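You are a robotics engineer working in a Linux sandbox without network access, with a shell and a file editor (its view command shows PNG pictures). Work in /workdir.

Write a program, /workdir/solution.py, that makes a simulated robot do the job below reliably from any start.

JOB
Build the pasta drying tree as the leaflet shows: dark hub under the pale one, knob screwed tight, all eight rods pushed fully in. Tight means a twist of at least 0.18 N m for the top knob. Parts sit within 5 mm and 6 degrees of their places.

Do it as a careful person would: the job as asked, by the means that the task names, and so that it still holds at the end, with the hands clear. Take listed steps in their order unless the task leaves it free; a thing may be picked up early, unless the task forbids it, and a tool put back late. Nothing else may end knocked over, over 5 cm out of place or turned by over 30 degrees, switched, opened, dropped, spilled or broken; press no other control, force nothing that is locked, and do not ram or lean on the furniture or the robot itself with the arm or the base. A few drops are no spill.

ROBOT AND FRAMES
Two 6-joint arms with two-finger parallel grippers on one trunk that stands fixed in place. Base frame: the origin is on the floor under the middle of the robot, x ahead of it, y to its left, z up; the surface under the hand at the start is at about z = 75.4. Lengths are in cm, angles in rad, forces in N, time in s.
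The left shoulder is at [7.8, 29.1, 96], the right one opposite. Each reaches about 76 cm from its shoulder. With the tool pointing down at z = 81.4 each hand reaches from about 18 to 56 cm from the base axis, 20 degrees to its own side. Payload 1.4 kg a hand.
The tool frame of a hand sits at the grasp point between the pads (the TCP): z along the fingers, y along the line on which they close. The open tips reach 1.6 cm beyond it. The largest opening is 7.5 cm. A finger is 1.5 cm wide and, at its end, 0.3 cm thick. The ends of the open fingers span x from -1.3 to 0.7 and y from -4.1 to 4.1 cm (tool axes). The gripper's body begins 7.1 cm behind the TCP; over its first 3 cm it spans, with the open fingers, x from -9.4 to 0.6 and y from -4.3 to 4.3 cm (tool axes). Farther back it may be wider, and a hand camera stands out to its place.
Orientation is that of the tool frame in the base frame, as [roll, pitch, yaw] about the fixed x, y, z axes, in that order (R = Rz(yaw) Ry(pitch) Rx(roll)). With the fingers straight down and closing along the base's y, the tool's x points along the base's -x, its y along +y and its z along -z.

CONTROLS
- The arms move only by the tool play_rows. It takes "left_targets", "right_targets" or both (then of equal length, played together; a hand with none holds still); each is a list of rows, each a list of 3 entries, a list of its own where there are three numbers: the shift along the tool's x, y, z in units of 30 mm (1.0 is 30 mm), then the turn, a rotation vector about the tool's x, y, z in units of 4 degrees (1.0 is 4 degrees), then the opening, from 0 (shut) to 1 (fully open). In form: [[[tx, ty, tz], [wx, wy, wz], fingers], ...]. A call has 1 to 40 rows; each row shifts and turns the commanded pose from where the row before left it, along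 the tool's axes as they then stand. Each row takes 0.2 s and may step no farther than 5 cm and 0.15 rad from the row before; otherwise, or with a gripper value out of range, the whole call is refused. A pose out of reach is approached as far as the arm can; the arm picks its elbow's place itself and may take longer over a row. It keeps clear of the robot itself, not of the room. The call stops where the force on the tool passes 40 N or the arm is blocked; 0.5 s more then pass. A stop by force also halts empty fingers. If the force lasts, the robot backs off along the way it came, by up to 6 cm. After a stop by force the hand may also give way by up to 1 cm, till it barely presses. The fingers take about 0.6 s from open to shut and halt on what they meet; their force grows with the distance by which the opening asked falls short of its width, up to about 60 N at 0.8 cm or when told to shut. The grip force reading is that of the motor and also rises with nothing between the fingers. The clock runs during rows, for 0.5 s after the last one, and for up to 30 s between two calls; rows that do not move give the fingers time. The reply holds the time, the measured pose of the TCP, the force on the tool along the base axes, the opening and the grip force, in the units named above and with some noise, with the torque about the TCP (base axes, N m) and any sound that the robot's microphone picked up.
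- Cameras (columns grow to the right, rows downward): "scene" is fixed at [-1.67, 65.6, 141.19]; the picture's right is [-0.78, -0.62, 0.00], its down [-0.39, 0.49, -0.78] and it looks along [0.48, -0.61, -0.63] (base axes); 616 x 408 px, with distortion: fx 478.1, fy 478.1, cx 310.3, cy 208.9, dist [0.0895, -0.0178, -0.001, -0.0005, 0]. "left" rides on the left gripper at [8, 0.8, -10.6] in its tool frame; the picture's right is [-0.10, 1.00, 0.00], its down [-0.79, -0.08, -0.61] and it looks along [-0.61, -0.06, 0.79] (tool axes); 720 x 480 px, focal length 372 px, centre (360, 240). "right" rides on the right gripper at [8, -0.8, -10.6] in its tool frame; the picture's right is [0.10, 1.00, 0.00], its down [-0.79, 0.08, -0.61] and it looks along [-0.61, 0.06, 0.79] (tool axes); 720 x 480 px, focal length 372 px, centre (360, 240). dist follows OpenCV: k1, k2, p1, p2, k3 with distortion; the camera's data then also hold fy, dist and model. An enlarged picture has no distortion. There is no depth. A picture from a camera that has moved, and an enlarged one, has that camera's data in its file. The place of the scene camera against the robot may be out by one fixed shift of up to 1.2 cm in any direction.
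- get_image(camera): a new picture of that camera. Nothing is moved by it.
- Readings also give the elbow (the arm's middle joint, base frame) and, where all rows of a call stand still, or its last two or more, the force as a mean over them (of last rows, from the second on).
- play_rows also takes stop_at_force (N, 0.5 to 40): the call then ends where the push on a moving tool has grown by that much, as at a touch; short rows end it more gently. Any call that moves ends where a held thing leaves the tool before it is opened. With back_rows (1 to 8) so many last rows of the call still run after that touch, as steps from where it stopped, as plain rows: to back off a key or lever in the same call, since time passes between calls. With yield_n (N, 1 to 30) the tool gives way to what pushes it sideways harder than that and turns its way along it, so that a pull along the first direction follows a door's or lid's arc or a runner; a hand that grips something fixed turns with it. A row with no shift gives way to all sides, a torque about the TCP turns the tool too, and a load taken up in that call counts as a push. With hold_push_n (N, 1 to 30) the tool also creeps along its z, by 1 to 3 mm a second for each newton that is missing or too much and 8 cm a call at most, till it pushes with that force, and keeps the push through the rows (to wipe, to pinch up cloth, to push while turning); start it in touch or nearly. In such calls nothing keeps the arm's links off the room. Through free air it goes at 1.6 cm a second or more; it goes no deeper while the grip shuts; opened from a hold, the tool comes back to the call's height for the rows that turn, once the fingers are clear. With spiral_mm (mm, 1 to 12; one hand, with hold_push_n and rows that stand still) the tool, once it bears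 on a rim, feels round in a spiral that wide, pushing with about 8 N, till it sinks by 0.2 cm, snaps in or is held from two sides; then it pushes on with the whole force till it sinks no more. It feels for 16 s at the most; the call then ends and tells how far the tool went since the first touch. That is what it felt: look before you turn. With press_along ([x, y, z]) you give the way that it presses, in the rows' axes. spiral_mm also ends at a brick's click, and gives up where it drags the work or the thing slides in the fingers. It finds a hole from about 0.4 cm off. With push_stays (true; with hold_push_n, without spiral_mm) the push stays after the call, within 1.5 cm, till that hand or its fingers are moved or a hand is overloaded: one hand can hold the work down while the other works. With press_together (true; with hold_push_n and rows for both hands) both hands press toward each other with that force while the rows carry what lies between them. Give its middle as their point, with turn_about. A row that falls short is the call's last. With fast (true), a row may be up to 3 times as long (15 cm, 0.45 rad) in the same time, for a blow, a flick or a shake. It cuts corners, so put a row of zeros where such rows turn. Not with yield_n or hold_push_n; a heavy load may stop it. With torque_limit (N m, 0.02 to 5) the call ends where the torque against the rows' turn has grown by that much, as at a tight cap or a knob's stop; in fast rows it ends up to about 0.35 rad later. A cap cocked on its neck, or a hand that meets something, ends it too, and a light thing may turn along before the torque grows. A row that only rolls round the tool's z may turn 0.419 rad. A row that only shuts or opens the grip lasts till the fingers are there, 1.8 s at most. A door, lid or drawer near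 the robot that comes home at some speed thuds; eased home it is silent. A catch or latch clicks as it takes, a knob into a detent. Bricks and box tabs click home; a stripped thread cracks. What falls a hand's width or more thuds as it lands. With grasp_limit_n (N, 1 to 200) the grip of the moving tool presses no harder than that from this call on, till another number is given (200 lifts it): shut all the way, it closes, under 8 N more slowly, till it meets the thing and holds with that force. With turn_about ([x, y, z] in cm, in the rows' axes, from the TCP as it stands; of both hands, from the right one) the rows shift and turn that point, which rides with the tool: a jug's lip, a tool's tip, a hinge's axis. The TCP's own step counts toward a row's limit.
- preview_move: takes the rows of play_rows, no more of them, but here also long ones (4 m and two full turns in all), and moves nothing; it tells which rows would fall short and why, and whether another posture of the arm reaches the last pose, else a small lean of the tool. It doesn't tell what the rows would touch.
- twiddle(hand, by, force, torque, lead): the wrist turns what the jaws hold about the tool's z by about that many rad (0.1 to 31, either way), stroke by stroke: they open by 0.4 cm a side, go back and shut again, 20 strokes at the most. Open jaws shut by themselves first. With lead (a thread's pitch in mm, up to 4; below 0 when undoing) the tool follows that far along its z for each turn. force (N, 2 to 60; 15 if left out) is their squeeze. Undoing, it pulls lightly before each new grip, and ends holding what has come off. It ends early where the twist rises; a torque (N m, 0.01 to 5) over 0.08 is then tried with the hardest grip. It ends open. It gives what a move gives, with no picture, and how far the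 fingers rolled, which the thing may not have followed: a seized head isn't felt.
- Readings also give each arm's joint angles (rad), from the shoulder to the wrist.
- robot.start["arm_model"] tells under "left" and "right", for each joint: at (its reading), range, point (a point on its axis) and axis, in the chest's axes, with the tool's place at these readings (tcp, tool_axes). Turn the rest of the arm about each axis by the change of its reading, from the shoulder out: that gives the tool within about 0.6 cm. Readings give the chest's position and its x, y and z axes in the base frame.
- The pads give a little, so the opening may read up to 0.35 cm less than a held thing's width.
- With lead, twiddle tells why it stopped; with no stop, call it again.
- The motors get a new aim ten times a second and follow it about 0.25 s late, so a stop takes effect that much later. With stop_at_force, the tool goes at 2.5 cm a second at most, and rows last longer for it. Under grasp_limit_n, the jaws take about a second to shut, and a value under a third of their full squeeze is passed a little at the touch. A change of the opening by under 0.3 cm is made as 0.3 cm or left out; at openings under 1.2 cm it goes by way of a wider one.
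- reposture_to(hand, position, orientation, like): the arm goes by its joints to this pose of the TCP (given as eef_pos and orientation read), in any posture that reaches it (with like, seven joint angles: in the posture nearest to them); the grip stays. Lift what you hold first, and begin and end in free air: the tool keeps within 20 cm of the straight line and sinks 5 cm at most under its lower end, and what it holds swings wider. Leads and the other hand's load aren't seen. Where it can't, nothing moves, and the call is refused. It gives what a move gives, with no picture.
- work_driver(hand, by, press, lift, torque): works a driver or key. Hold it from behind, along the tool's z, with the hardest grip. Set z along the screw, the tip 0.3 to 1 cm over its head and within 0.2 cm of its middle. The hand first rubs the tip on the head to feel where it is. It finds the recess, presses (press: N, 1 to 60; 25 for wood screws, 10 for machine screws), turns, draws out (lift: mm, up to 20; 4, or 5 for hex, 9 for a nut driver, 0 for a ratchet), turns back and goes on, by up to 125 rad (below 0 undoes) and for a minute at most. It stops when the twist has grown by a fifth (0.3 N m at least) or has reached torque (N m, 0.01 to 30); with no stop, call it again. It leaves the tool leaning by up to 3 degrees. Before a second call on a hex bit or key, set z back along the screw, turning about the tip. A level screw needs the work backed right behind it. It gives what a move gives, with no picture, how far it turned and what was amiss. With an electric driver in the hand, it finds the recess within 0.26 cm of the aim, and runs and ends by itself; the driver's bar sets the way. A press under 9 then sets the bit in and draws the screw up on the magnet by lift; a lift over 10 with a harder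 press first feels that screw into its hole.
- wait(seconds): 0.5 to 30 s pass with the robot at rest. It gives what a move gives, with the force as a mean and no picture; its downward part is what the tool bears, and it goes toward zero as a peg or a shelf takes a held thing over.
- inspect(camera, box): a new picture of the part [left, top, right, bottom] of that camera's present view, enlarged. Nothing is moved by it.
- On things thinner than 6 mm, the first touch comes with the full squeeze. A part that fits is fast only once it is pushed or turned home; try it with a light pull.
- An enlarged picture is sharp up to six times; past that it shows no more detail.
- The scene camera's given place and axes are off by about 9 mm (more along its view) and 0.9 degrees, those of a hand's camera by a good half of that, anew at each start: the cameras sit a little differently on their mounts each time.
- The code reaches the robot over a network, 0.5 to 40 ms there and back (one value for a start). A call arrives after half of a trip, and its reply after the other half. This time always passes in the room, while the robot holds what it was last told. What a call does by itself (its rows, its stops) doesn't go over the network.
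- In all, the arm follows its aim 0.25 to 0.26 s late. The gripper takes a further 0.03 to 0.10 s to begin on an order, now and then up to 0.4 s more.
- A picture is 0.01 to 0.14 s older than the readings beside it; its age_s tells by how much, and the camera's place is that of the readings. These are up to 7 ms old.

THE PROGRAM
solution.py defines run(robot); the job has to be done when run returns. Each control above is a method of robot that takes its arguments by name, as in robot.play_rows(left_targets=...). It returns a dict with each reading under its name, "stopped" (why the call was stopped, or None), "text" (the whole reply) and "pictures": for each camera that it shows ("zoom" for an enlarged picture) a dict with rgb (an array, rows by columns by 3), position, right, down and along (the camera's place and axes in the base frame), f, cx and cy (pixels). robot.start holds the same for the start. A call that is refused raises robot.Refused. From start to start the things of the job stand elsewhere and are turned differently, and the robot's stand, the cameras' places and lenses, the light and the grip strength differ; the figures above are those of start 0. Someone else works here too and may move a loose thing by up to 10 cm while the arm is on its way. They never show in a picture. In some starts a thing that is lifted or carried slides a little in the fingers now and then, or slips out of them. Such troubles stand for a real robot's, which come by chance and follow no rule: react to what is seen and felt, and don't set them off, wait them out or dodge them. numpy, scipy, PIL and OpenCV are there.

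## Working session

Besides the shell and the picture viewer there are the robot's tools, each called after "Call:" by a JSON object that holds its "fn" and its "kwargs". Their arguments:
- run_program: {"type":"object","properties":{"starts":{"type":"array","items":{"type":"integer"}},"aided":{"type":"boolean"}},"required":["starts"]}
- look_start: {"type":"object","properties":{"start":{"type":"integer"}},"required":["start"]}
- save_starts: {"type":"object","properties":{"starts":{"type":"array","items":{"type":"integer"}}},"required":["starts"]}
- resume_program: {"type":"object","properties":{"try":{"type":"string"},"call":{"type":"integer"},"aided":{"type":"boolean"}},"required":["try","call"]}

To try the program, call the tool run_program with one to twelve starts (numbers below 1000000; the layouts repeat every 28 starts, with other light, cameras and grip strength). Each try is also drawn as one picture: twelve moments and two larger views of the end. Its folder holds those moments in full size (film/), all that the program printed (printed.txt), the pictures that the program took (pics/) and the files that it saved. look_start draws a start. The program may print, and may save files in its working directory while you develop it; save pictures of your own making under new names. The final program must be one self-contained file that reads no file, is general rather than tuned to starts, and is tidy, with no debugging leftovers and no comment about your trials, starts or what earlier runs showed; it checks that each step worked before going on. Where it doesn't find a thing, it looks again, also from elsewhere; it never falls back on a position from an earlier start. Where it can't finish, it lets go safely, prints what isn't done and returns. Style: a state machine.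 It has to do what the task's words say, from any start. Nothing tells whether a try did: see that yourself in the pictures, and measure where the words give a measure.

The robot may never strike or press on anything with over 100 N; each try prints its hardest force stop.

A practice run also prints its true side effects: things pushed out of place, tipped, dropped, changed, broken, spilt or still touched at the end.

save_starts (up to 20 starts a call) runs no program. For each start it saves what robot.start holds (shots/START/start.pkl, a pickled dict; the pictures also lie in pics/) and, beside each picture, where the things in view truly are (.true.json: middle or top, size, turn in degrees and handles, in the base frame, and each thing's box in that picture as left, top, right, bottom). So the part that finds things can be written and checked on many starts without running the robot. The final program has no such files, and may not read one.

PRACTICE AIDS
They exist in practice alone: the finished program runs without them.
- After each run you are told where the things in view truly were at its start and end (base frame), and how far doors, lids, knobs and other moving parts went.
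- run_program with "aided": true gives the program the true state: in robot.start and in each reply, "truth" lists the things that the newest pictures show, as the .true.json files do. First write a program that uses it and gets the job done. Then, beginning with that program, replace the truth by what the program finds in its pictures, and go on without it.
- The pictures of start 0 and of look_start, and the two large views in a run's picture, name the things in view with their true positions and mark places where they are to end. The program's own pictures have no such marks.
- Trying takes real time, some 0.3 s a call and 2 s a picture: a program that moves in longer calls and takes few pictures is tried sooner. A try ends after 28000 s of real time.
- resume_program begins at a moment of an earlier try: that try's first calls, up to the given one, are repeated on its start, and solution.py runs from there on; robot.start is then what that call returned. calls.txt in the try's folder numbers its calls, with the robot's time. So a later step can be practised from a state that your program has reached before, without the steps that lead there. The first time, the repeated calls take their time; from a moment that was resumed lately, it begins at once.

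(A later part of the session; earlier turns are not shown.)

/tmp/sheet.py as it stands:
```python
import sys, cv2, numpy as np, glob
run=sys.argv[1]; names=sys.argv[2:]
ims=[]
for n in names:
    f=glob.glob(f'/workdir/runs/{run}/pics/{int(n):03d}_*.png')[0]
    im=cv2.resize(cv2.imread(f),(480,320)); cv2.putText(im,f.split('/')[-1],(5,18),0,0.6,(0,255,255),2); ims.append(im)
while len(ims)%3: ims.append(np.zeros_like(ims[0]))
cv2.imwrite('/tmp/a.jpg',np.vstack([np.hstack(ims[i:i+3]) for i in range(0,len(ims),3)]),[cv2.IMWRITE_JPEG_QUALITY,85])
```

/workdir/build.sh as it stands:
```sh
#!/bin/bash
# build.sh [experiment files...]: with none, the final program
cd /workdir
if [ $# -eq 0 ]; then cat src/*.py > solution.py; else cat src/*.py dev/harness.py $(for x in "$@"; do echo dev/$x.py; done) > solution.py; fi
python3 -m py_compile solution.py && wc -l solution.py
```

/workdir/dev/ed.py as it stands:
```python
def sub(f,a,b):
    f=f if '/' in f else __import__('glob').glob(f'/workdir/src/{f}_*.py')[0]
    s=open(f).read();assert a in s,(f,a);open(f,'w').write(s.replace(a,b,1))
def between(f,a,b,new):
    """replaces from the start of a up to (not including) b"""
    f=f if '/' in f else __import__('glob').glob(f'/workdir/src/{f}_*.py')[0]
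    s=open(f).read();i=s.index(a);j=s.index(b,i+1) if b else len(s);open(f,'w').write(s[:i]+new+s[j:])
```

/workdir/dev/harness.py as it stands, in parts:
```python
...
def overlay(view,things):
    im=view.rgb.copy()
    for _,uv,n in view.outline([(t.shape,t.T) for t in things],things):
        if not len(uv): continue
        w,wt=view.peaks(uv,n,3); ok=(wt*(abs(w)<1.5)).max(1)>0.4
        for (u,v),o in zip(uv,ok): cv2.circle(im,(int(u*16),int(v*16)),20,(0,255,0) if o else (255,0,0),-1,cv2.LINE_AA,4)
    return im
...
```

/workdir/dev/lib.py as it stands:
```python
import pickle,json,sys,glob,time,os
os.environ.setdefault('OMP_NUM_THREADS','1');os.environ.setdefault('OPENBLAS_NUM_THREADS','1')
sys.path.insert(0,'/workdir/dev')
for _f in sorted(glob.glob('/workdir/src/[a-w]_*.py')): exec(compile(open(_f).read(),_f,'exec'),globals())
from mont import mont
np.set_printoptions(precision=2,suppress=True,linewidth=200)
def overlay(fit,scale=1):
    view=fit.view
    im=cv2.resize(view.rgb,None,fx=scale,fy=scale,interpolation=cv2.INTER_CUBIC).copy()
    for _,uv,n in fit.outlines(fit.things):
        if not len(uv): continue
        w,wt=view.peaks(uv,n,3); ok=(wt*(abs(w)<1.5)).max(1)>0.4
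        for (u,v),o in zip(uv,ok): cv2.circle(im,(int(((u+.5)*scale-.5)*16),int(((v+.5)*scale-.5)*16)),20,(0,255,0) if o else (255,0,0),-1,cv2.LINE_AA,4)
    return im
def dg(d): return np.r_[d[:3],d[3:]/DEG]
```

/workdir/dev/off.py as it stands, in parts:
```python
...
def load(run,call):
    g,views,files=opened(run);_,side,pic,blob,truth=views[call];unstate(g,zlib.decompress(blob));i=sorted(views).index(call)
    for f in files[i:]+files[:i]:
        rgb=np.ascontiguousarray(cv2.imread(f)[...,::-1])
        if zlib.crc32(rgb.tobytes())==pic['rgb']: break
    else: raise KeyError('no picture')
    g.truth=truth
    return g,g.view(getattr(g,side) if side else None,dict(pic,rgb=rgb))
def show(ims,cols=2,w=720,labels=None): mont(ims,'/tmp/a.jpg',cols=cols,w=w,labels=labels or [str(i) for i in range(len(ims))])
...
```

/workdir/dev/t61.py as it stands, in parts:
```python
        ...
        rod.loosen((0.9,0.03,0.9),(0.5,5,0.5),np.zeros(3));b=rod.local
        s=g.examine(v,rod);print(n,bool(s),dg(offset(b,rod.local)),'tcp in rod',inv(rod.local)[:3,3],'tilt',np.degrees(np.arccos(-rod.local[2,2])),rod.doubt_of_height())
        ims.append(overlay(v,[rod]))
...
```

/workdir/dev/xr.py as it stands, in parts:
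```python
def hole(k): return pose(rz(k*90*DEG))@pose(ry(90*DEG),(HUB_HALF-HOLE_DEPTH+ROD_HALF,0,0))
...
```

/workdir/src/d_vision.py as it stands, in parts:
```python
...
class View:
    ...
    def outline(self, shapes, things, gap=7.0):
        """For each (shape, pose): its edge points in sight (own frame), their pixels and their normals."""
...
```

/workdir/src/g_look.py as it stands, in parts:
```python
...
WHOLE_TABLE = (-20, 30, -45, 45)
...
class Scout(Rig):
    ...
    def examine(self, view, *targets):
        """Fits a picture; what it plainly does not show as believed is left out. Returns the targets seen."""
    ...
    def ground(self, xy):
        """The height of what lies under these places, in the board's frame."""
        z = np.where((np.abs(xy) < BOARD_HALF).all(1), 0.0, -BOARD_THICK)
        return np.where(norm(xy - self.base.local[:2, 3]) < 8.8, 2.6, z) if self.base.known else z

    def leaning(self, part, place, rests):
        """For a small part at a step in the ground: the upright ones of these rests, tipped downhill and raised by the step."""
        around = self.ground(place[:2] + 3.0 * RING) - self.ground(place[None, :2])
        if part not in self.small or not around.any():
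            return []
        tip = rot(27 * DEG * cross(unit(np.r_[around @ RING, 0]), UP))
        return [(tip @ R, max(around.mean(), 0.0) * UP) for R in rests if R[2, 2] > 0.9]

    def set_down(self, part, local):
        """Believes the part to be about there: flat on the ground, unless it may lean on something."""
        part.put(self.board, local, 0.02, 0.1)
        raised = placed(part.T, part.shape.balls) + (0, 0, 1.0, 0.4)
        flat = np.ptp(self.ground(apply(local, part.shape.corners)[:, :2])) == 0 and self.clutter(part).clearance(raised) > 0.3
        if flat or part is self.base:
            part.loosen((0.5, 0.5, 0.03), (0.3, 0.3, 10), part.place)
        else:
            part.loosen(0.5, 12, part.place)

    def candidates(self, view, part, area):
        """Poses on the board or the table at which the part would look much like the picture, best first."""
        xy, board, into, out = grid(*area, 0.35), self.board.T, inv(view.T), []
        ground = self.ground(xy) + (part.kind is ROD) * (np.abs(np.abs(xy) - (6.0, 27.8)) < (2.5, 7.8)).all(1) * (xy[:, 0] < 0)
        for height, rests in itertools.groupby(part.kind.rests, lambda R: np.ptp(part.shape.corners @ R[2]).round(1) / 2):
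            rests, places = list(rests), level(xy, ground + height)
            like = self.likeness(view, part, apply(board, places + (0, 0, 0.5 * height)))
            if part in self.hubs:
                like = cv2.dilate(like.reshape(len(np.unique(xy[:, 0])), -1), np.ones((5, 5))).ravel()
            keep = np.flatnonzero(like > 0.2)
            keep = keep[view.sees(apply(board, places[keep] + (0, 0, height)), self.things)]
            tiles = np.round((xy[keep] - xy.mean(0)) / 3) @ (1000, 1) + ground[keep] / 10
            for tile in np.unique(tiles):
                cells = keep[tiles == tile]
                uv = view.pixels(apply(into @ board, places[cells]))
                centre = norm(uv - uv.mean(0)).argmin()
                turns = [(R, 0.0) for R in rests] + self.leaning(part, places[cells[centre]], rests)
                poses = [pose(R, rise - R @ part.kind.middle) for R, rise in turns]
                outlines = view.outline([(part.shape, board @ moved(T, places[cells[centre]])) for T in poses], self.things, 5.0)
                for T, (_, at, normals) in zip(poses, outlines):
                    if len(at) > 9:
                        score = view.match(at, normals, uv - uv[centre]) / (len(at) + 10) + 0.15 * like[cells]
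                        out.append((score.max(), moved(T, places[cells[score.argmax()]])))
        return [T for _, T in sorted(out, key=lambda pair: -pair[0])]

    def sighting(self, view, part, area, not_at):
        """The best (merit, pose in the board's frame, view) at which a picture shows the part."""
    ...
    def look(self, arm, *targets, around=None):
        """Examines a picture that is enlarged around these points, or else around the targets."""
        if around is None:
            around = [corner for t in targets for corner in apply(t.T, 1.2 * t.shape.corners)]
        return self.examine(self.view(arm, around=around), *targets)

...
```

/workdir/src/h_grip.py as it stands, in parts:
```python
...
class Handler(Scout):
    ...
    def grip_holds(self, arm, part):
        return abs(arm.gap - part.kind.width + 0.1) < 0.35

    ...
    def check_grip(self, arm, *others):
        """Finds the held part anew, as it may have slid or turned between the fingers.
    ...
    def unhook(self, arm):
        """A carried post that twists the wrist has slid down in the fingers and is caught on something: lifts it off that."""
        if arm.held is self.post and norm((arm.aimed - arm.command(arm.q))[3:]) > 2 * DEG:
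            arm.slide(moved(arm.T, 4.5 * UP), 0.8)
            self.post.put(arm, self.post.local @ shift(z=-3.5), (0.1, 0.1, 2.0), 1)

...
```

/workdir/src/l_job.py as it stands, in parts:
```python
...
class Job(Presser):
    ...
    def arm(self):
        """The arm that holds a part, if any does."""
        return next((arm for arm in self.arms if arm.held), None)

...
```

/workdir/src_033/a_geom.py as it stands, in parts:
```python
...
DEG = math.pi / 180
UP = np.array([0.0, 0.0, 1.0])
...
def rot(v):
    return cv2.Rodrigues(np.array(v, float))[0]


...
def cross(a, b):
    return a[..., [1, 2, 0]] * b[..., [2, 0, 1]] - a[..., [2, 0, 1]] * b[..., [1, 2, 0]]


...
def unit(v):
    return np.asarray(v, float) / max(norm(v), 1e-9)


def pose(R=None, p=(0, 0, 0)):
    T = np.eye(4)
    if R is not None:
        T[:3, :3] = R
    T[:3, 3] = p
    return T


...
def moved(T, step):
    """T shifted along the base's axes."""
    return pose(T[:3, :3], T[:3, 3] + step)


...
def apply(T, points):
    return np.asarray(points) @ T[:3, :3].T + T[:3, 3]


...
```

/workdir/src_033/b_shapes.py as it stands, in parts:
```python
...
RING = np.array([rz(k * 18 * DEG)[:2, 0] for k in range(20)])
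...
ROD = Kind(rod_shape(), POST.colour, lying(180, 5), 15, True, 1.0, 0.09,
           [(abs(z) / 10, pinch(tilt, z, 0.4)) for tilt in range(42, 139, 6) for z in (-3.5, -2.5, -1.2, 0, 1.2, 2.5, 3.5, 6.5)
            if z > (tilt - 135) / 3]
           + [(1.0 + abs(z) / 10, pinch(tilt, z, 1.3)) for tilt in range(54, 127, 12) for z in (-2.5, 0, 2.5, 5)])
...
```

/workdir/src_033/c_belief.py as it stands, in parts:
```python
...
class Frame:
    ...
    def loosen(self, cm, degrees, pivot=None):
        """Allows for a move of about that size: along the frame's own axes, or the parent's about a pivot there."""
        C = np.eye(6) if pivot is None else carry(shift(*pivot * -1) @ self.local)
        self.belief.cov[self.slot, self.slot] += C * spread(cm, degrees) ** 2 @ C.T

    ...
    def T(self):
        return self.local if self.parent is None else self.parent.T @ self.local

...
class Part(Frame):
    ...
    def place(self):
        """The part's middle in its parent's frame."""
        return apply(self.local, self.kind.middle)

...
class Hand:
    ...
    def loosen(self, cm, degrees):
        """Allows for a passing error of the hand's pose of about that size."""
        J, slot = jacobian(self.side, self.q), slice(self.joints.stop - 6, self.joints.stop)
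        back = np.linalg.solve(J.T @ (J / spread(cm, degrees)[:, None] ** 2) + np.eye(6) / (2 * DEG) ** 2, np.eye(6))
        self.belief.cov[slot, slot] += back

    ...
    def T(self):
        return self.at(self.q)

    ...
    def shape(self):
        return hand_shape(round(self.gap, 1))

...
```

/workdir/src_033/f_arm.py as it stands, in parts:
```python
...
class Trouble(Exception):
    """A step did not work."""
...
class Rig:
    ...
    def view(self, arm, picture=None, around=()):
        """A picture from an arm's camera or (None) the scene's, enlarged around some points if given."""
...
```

View /tmp/a.jpg

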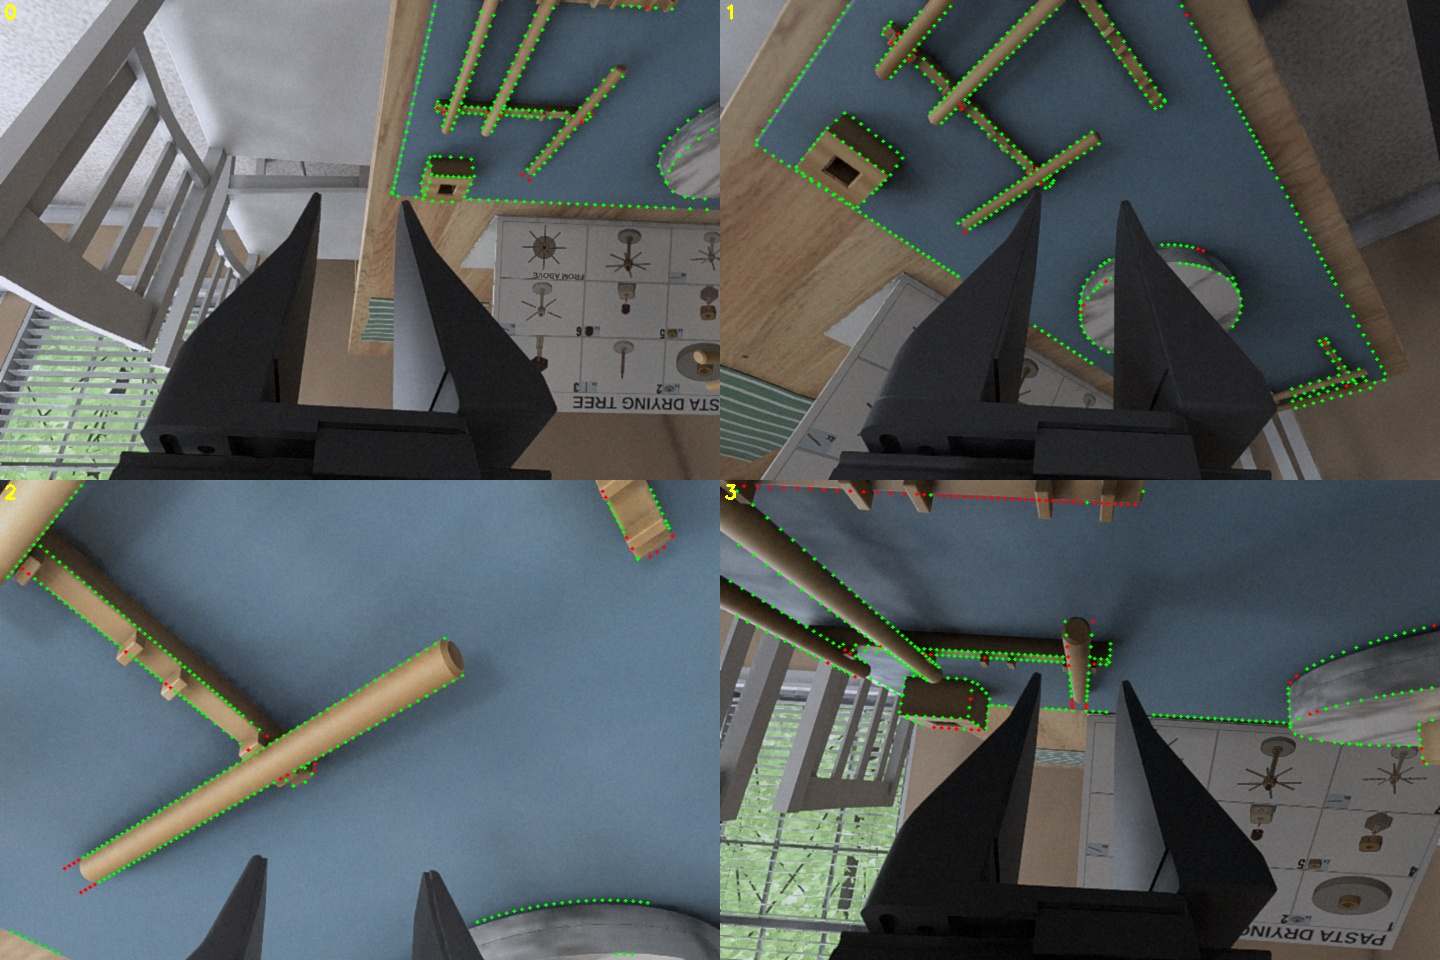

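```bash
cd /workdir/dev && python3 - <<'E'
from ed import *
between('h','    def check_grip(','    def unhook(','''    def check_grip(self, arm, *others):
        """Finds the held part anew, as it may have slid or turned between the fingers.

        A rod may point at the hand's own camera; it is then left to the cameras that watch it at its hole.
        """
        part = arm.held
        for wider in (1, 2.5):
            if not self.grip_holds(arm, part):
                raise Trouble(f"the {part.name} has left the fingers")
            part.loosen((0.9 * wider, 0.03, 0.9 * wider), (0.5, 5.0 * wider, 0.5), np.zeros(3))
            if part in self.look(arm, part, *others, around=[]):
                return
        if part.kind is not ROD:
            raise Trouble(f"the {part.name} is not seen in the hand")

''')
E
sed -i "s/'tilt',np.degrees/'sd',np.sqrt(np.diag(g.belief.cov)[rod.slot])*(1,1,1,57,57,57),'tilt',np.degrees/" t61.py
python3 t61.py 033_start167 left 138 1.2 783 784 792 793 800 801; cp /tmp/a.jpg /tmp/b.jpg; grep -n "wait" ../runs/033_start164/calls.txt | head -5; ls ../runs/033_start164/pics | grep png | sed -n 25,60p | tr '\n' ' '
```

```text
783 False [-0.1   0.02 -0.   -0.09  0.38  0.  ] tcp in rod [-0.18 -0.02  0.9 ] sd [0.06 0.06 0.91 0.62 0.57 0.5 ] tilt 138.3757152731656 0.912438667631763
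784 False [-0.    0.   -0.   -0.03 -0.03  0.  ] tcp in rod [-0.17 -0.03  0.9 ] sd [0.05 0.05 1.28 0.51 0.53 0.7 ] tilt 138.34830057783674 1.281494535495603
792 False [-0.    0.   -0.   -0.   -0.05  0.  ] tcp in rod [-0.17 -0.03  0.91] sd [0.05 0.04 1.57 0.47 0.51 0.86] tilt 138.30289242329263 1.5658440884837903
793 False [ 0.    0.   -0.   -0.01  0.02  0.  ] tcp in rod [-0.17 -0.03  0.91] sd [0.05 0.04 1.81 0.45 0.51 0.99] tilt 138.32624310951874 1.8051034550158225
800 False [-0.    0.   -0.01  0.07 -0.01  0.  ] tcp in rod [-0.17 -0.03  0.92] sd [0.05 0.04 2.01 0.44 0.51 1.11] tilt 138.31916019874276 2.0141113575523857
801 False [-0.    0.    0.   -0.01  0.01  0.  ] tcp in rod [-0.17 -0.03  0.92] sd [0.05 0.04 2.21 0.43 0.51 1.22] tilt 138.3261755871937 2.205510945115327
73:73 158.9 s wait
868:868 1591.4 s wait
055_zoom.png 076_zoom.png 079_left.png 080_zoom.png 083_left.png 088_left.png 097_zoom.png 098_left.png 099_right.png 102_left.png 103_zoom.png 106_left.png 111_left.png 113_left.png 123_right.png 124_zoom.png 127_right.png 132_right.png 134_right.png 137_zoom.png 141_right.png 142_zoom.png 167_zoom.png 169_left.png 170_zoom.png 173_left.png 178_left.png 180_left.png 188_left.png 189_zoom.png 192_left.png 196_left.png 199_left.png 201_zoom.png 203_left.png 204_zoom.png 
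```

View /tmp/b.jpg

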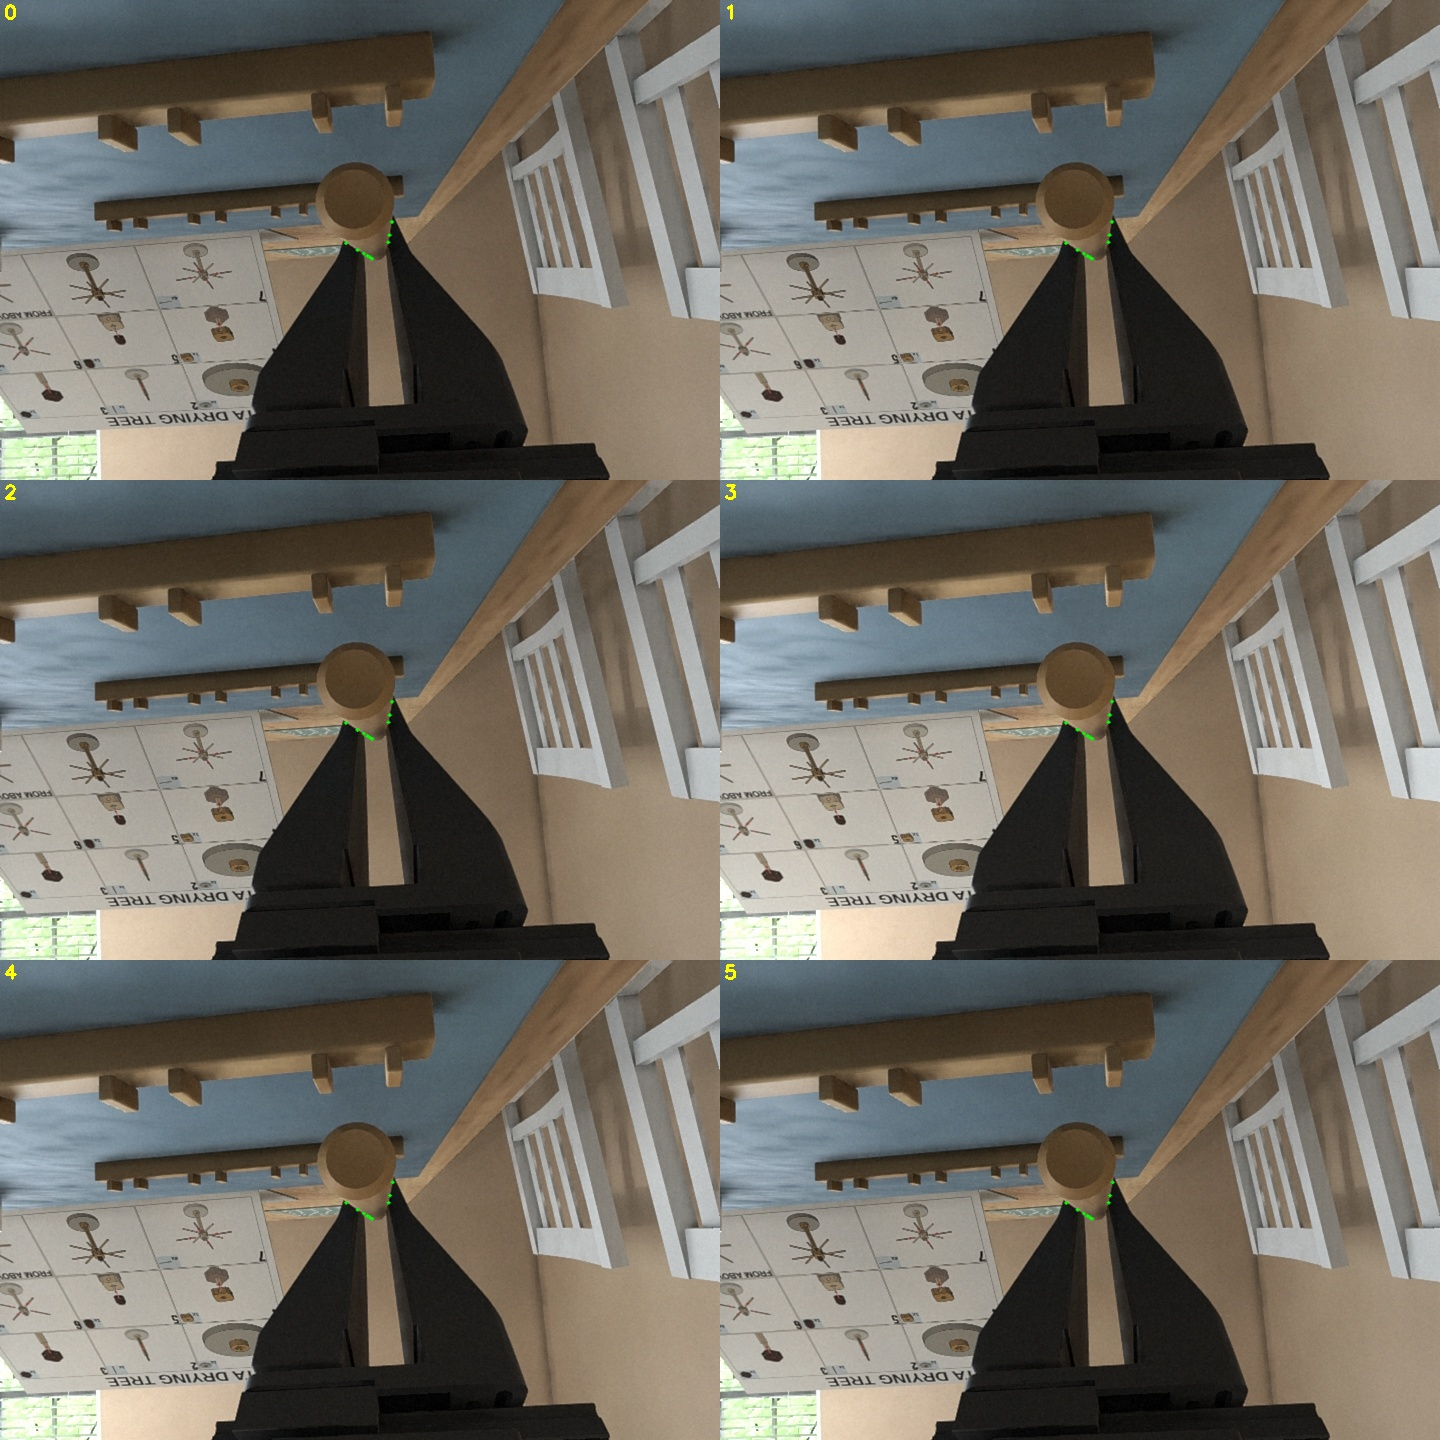

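```bash
cd /workdir && python3 /tmp/sheet.py 033_start164 80 83 88 97 98 102 103 106 111; sed -n 60,80p runs/033_start164/calls.txt | tr '\n' ';'
```

```text
60 137.2 s play_rows;61 137.2 s inspect;62 141.5 s play_rows;63 141.5 s get_image;64 142.4 s inspect;65 145.6 s play_rows;66 147.9 s play_rows;67 147.9 s get_image;68 152.1 s play_rows;69 153.5 s play_rows;70 154.6 s play_rows;71 154.7 s get_image;72 157.4 s play_rows;73 158.9 s wait;74 159.9 s play_rows;75 160.6 s reposture_to;76 161.3 s reposture_to;77 164.6 s play_rows;78 165.4 s play_rows;79 165.4 s inspect;80 165.7 s get_image;
```

View /tmp/a.jpg

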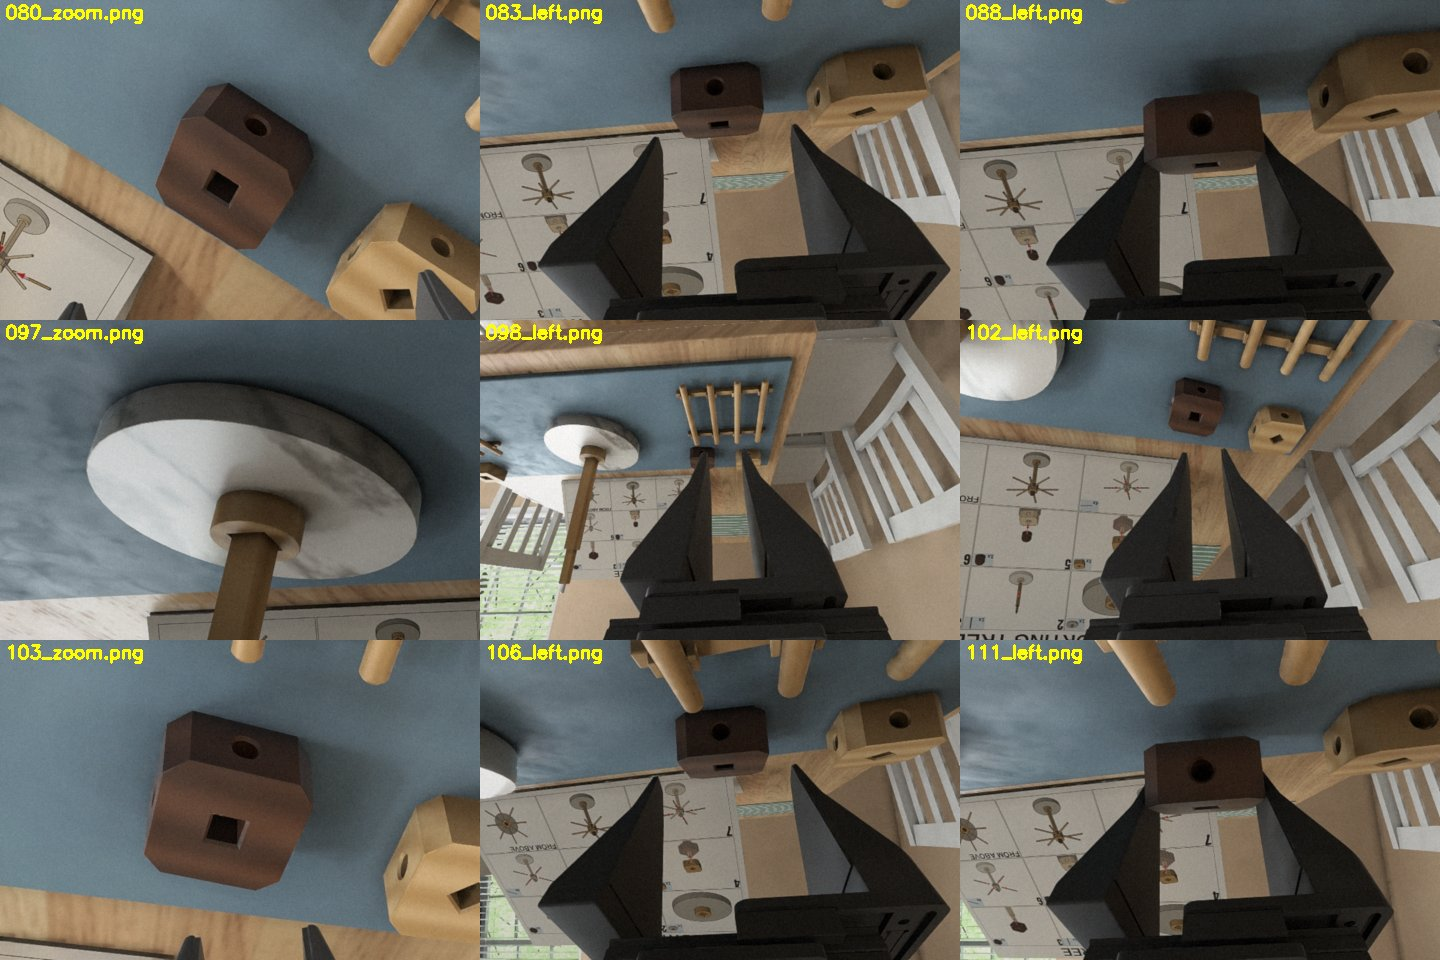

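```bash
cd /workdir; grep -nE "^(==|!!|> spot|> seen|> take)|look" runs/032_start135/printed.txt | awk '/DROPPED post/{f=1} f' | cut -c1-150 | head -48; cat dev/t53.py
```

```text
51:!! DROPPED post 0.8 from [50.6   1.06 84.15] [([57.7, -10.6, 78.7], -138.0, 100)]
53:!! TROUBLE PRESENT a move was cut short: dropped
55:== RECOVER post call 35 t87 wall 217 T:post[57.7,-10.6,78.7]y-138t100 pale[57.0,35.5,78.0]y-90t0 knob[52.8,-24.5,78.2]y140t0 base[48.0,3.0,78.9]y-9
63:  #42 look left f1112 hand[ 0.05 -0.09  0.11  0.26 -0.16 -0.14] board:50/54 base:283/304 | base[ 0.14  0.32 -0.07  0.39  0.38  0.01]
64:== LOCATE post call 42 t96 wall 226
66:  #44 look left f614 hand[ 0.2   0.23 -0.05  0.22 -0.46  0.14] board:103/122 base:98/106 post:22/135 dark hub:45/49 knob:18/25 rod 5:31/31 rod 6:22
68:  #46 look left f616 hand[ 0.14  0.   -0.13 -0.21 -0.33  0.2 ] board:139/151 base:99/104 post:22/134 knob:15/22 rod 5:40/40 rod 6:38/40 rod 7:37/38
70:  #48 look left f659 hand[-0.01  0.05 -0.13  0.1  -0.85  0.12] board:99/119 base:84/90 post:28/133 dark hub:8/10 knob:19/23 rod 5:38/38 rod 6:30/34
71:> seen_in_seat post False  T:post[57.7,-10.6,78.7]y-138t100
73:  #50 look right f498 hand[-0.02  0.03  0.13 -0.1   0.03 -0.24] board:73/79 post:34/122 | post(NO)[-0.07 -0.08  0.11  0.02 -0.02 -0.26]
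74:  #51 look left f372 hand[ 0.05  0.01 -0.01  0.04 -0.04  0.03] board:70/93 base:51/58 dark hub:7/8 knob:9/12 rod 5:22/22 rod 6:19/22 rod 7:17/20 ro
75:> spot post False 
76:  #52 look right f372 hand[-0.03 -0.01  0.03 -0.04  0.03  0.11] board:55/59 base:9/9 | 
77:> spot post False 
78:  #53 look scene f549 hand[ 0.1   0.08  0.07  0.03 -0.04 -0.01] board:107/156 base:23/33 knob:9/12 rod 3:2/11 rod 4:5/16 rod 5:20/20 rod 6:20/20 ro
79:> spot post False 
81:  #55 look right f372 hand[-0.02 -0.03 -0.06  0.13  0.13  0.02] board:104/140 base:54/71 knob:27/31 rod 1:7/8 rod 5:25/26 rod 6:24/26 rod 7:26/26 r
82:> spot post False 
84:  #57 look right f372 hand[ 0.11 -0.08  0.05  0.29  0.04  0.04] board:113/122 base:18/24 knob:7/10 | 
85:> spot post False 
87:  #59 look right f372 hand[-0.11  0.1  -0.07 -0.26 -0.25 -0.3 ] board:127/152 knob:23/27 rod 5:30/30 rod 6:37/37 rod 7:41/43 rod 8:48/49 | 
88:> spot post False 
90:  #61 look right f372 hand[-0.03 -0.05 -0.01 -0.01  0.16  0.19] board:151/199 base:98/127 dark hub:29/33 pale hub:6/11 knob:11/18 rod 5:52/52 rod 6
91:> spot post False 
93:  #63 look right f372 hand[-0.17 -0.87  0.17  0.83 -0.01  0.83] board:70/76 base:45/68 dark hub:23/27 | 
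94:> spot post False 
96:  #65 look right f372 hand[-0.06  0.41  0.16 -0.27  0.25 -0.71] board:90/103 base:113/135 rod 1:23/24 rod 2:23/24 rod 3:24/24 rod 4:22/24 rod 5:10/
97:> spot post False 
99:  #67 look left f372 hand[ 0.35 -0.11 -0.08  0.36  0.29 -0.34] board:48/50 base:124/132 rod 5:17/17 rod 6:14/14 rod 7:11/11 rod 8:8/8 | 
100:> spot post False 
102:  #69 look left f372 hand[ 0.36  0.09  0.22 -0.16 -0.2   0.1 ] board:106/140 base:130/153 dark hub:14/16 pale hub:20/25 knob:12/15 rod 1:48/48 rod
103:> spot post False 
105:  #71 look left f372 hand[ 0.02 -0.04 -0.08 -0.06 -0.03 -0.2 ] board:76/76 base:20/22 dark hub:39/40 pale hub:29/40 | 
106:> spot post False 
108:  #73 look left f372 hand[ 0.36  0.02  0.03  0.08 -0.1  -0.31] board:135/164 base:92/119 dark hub:36/41 pale hub:11/14 rod 1:52/52 rod 2:52/52 rod
109:> spot post False 
111:  #75 look left f372 hand[ 0.07 -0.16  0.08  0.51 -0.2  -0.04] board:82/98 base:12/16 dark hub:42/51 pale hub:52/67 rod 1:11/11 rod 2:17/17 rod 3:
112:> spot post False 
114:  #77 look left f372 hand[ 0.24  0.18 -0.02  0.2   0.17  0.09] board:97/108 dark hub:39/45 pale hub:31/36 rod 1:24/25 rod 2:35/35 rod 3:43/43 rod 
115:> spot post False 
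116:!! TROUBLE LOCATE the post is nowhere to be seen
118:== RECOVER post call 77 t305 wall 608 T:post[57.7,-10.6,78.7]y-138t100 dark[57.0,26.0,78.0]y-90t0 pale[57.0,35.5,78.0]y-90t0 knob[52.8,-24.5,78.2]
125:  #83 look left f1115 hand[ 0.06 -0.02  0.02  0.09  0.12 -0.14] board:49/53 base:289/311 | base[ 0.14 -0.04  0.02  0.14 -0.11 -0.08]
126:== LOCATE post call 83 t323 wall 625
128:  #85 look right f497 hand[ 0.04  0.01  0.09 -0.1   0.12 -0.12] board:71/89 base:18/23 post:29/125 | post(NO)[ 0.07 -0.06  0.12 -0.01 -0.11 -0.16]
129:  #86 look left f372 hand[ 0.11  0.01 -0.06 -0.01  0.03 -0.12] board:167/181 base:76/98 rod 1:32/32 rod 2:32/32 rod 3:32/32 rod 4:32/32 | 
130:> spot post False 
131:  #87 look right f372 hand[-0.02 -0.03  0.01 -0.04  0.01  0.06] board:61/68 base:38/51 | 
# backing of the held post against slip in logged scene views
from off import *
for run,c in (('028_start131',67),('028_start141',44)):
    g,v=load(run,c);p=g.post;print(run,p.T[:3,3],[t['centre'] for t in g.truth if 'post' in t['name']])
```

```bash
cd /workdir/dev && cat > t65.py <<'E'
"""replay spot for a lost part on logged views: t65.py RUN part calls.."""
from off import *
import sys
ims=[];labels=[]
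for c in sys.argv[3:]:
    g,v=load(sys.argv[1],int(c));p=[p for p in g.parts if p.name==sys.argv[2]][0];p.anchor=None
    g.examine(v);t0=time.time();m,local,_=g.sighting(v,p,WHOLE_TABLE,())
    if local is not None: g.set_down(p,local)
    print(c,f'{m:.2f}',p.known and (apply(p.T,p.kind.middle),p.T[:3,2]),f'{time.time()-t0:.1f}s',[(t['centre'],t['yaw'],t['tilt']) for t in g.truth or [] if p.name.split()[0] in t['name'] and (p.kind is not ROD or abs(t['yaw'])>1 or abs(t['centre'][2]-78.1)>.05)])
    ims.append(overlay(v,[p] if p.known else []));labels.append(f'{c} {m:.2f}')
show(ims,3,480,labels)
E
python3 t65.py 032_start135 post 51 52 53 55 57 61 63 65 67
```

```text
51 0.00 False 9.9s [([57.7, -10.6, 78.7], -138.0, 100)]
52 0.00 False 10.4s [([57.7, -10.6, 78.7], -138.0, 100)]
53 0.00 False 16.4s [([57.7, -10.6, 78.7], -138.0, 100)]
55 0.35 (array([ 83.83, -37.52,  76.48]), array([ 1.  ,  0.04, -0.  ])) 11.4s [([57.7, -10.6, 78.7], -138.0, 100)]
57 0.00 False 11.4s [([57.7, -10.6, 78.7], -138.0, 100)]
61 0.84 (array([57.98, -9.48, 78.94]), array([ 0.67, -0.73, -0.15])) 15.0s [([57.7, -10.6, 78.7], -138.0, 100)]
63 0.00 False 13.6s [([57.7, -10.6, 78.7], -138.0, 100)]
65 0.38 (array([49.72, -3.4 , 80.54]), array([ 0.62, -0.78, -0.02])) 14.4s [([57.7, -10.6, 78.7], -138.0, 100)]
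67 0.00 False 7.8s [([57.7, -10.6, 78.7], -138.0, 100)]
```

View /tmp/a.jpg

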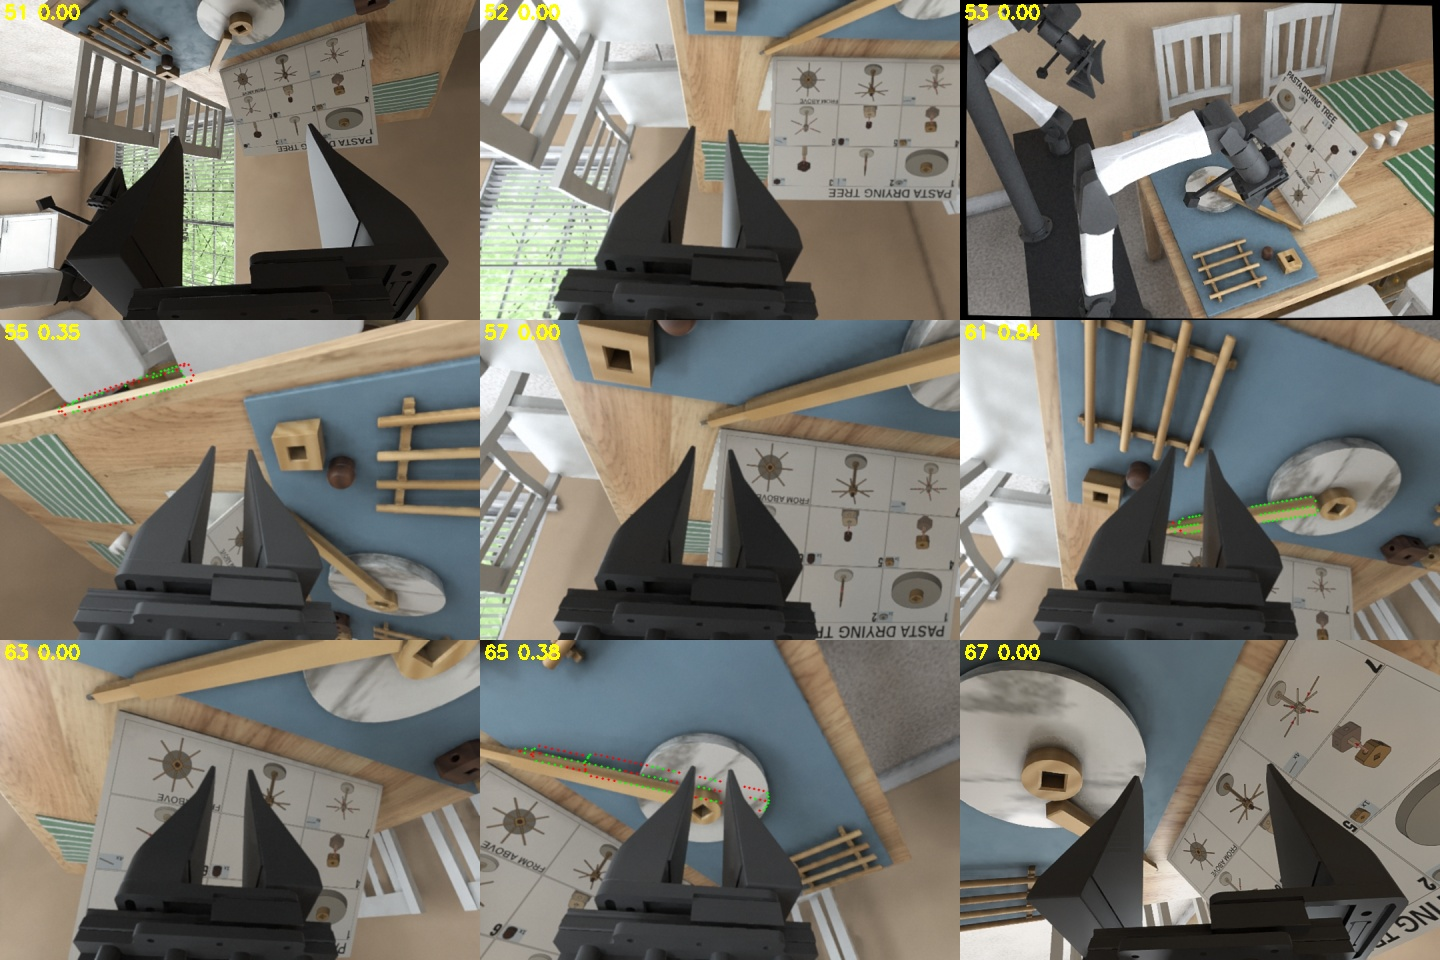

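```bash
cd /workdir/dev && python3 - <<'E'
from ed import *
between('g','    def leaning(','    def set_down(','''    def leaning(self, part, place, rests):
        """For a small part at a step in the ground: the upright ones of these rests, tipped downhill and raised by the step."""
        around = self.ground(place[:2] + 3.0 * RING) - self.ground(place[None, :2])
        if part not in self.small or not around.any():
            return []
        tip = rot(27 * DEG * cross(unit(np.r_[around @ RING, 0]), UP))
        return [(tip @ R, max(around.mean(), 0.0) * UP) for R in rests if R[2, 2] > 0.9]

    def bridging(self, part, place, rests):
        """For a shaft across steps in the ground: these rests, tipped and raised to lie on the steps."""
        along, slopes = np.linspace(-0.5, 0.5, 21) * np.ptp(part.shape.corners[:, 2]), np.linspace(-0.3, 0.3, 31)
        for R in rests if part.shape.shaft else ():
            under = self.ground(place[:2] + along[:, None] * R[:2, 2]) - self.ground(place[None, :2])
            rises = (under - slopes[:, None] * along).max(1)
            if rises.min() > 0:
                yield rot(slopes[rises.argmin()] * cross(R[:, 2], UP)) @ R, rises.min() * UP

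''')
sub('g','''                turns = [(R, 0.0) for R in rests] + self.leaning(part, places[cells[centre]], rests)
                poses = [pose(R, rise - R @ part.kind.middle) for R, rise in turns]
                outlines = view.outline([(part.shape, board @ moved(T, places[cells[centre]])) for T in poses], self.things, 5.0)
''','''                place = places[cells[centre]]
                turns = [(R, 0.0) for R in rests] + [*self.leaning(part, place, rests), *self.bridging(part, place, rests)]
                poses = [pose(R, rise - R @ part.kind.middle) for R, rise in turns]
                outlines = view.outline([(part.shape, board @ moved(T, place)) for T in poses], self.things, 5.0)
''')
E
python3 t65.py 032_start135 post 51 52 53 55 57 61 63 65 67
```

```text
51 0.00 False 14.2s [([57.7, -10.6, 78.7], -138.0, 100)]
52 0.00 False 16.0s [([57.7, -10.6, 78.7], -138.0, 100)]
53 0.74 (array([58.01, -9.27, 78.73]), array([ 0.68, -0.72, -0.16])) 24.2s [([57.7, -10.6, 78.7], -138.0, 100)]
55 0.70 (array([57.  , -8.13, 78.92]), array([ 0.7 , -0.69, -0.2 ])) 16.7s [([57.7, -10.6, 78.7], -138.0, 100)]
57 0.79 (array([56.33, -8.22, 79.54]), array([-0.68,  0.72,  0.16])) 19.6s [([57.7, -10.6, 78.7], -138.0, 100)]
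61 0.86 (array([57.79, -9.65, 79.15]), array([ 0.69, -0.71, -0.18])) 23.3s [([57.7, -10.6, 78.7], -138.0, 100)]
63 0.00 False 22.9s [([57.7, -10.6, 78.7], -138.0, 100)]
65 0.00 False 23.6s [([57.7, -10.6, 78.7], -138.0, 100)]
67 0.00 False 13.0s [([57.7, -10.6, 78.7], -138.0, 100)]
```

View /tmp/a.jpg

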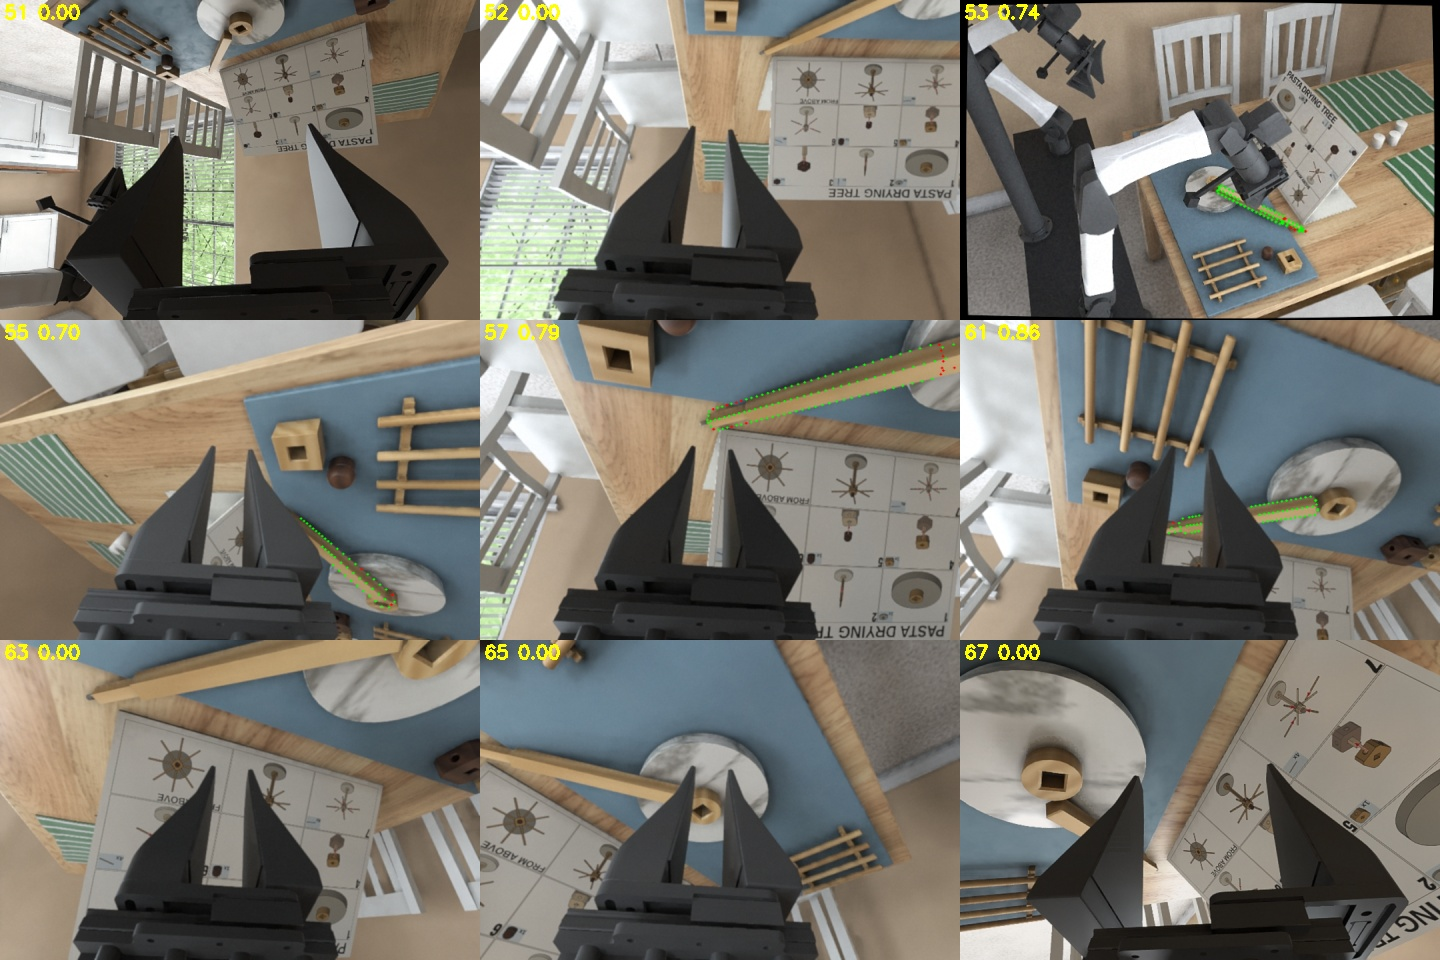

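```bash
cd /workdir && cat dev/all.sh; ./build.sh && timeout 560 dev/all.sh "[15,24]" "[26,27]" 3 2>&1 | tail -20
```

```text
#!/bin/bash
# all.sh "[layouts A]" "[layouts B]" seed
cd /workdir/dev; (timeout 575 python3 sim.py "$1" $3 > /tmp/s1.txt 2>&1 &  timeout 575 python3 sim.py "$2" $3 > /tmp/s2.txt 2>&1; wait)
cut -c1-${W:-220} /tmp/s1.txt /tmp/s2.txt | grep -E 'LAY|TROUBLE|SELF-[1-9]|LIMIT|NO|UNSEEN|Error|\[[0-9]{2}s|d0.[12][0-9]!? (push|seat)'
2439 solution.py
 post   clear4.9 take r az-0t76r0 d0.10 seat1 0.10 [3s]
 rod 2    90 take l az-27t0r-27 d0.32! d0.17! d0.17 push l az0t60r-90 z1 hold az72t91r0 seat1 0.10 [11s]
 rod 5   -90 take r az-0t24r0 d0.14! d0.12 push r az27t63r-77 z0 hold az-66t55r0 seat1 0.14 [10s]
 rod 6   180 take l az0t36r0 d0.06 push l az-50t66r-71 z0 hold az48t82r0 SELF-0.9 SELF-1.0 SELF-0.9 SELF-1.2 SELF-1.3 SELF-0.9 SELF-1.0 seat1 0.08 [9s]
LAYOUT 15 [43.0, 13.0] FINISH  troubles 0 clock 1106 pics 147 cpu 69
 dark h take l az-0t42r0 LAY[ 45.91 -12.75] take l az10t63r0 d0.04 seat1 0.04 [3s]
 pale h take l az0t42r0 LAY[46.46 13.45] take l az40t57r0 d0.04 seat1 0.04 [3s]
 rod 4   135 take l az-0t48r0 d0.09 push l az-83t70r-67 z-1 hold az60t82r0 SELF-0.9 SELF-1.0 SELF-1.1 SELF-1.0 seat1 0.08 [5s]
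LAYOUT 24 (58, 3) FINISH  troubles 0 clock 1183 pics 155 cpu 52
 post   clear9.0 take r az-0t68r0 d0.13 seat1 0.11 [3s]
 rod 1     0 take l az-0t6r0 d0.18! d0.16! d0.14 push l az-83t61r-86 z-0 hold az18t91r0 seat1 0.17 [7s]
 rod 2    90 take l az180t12r180 d0.23! d0.20! d0.14 push l az-14t61r-97 z0 hold az72t91r0 seat1 0.08 [7s]
 rod 5   -90 take r az-0t30r0 d0.10 push r az49t41r-49 z0 hold az-72t91r0 seat1 0.08 [8s]
 rod 4   135 take l az180t6r-180 LAY[ 31.  -18.5] take r az152t0r152 d0.06 SELF-1.0 SELF-1.7 SELF-1.6 SELF-0.9 push r az45t60r-90 z3 hold az-72t82r0 SELF-1.5 SELF-1.7 SELF-1.6 SELF-1.5 SELF-1.3 SELF-0.9 SELF-1.0 SELF-1.1
LAYOUT 26 [38.0, 3.0] FINISH  troubles 0 clock 1147 pics 153 cpu 119
 dark h take l az-0t42r0 LAY[47.59 -6.63] take l az-10t54r0 d0.04 seat1 0.04 [5s]
 knob   take r az18t41r23 LAY[38.96  2.77] take r az-174t0r66 d0.04 seat1 0.04 screw l 18 az38t70r0 seat1 0.04 [6s]
LAYOUT 27 [53.0, 8.0] FINISH  troubles 0 clock 1178 pics 153 cpu 58
```

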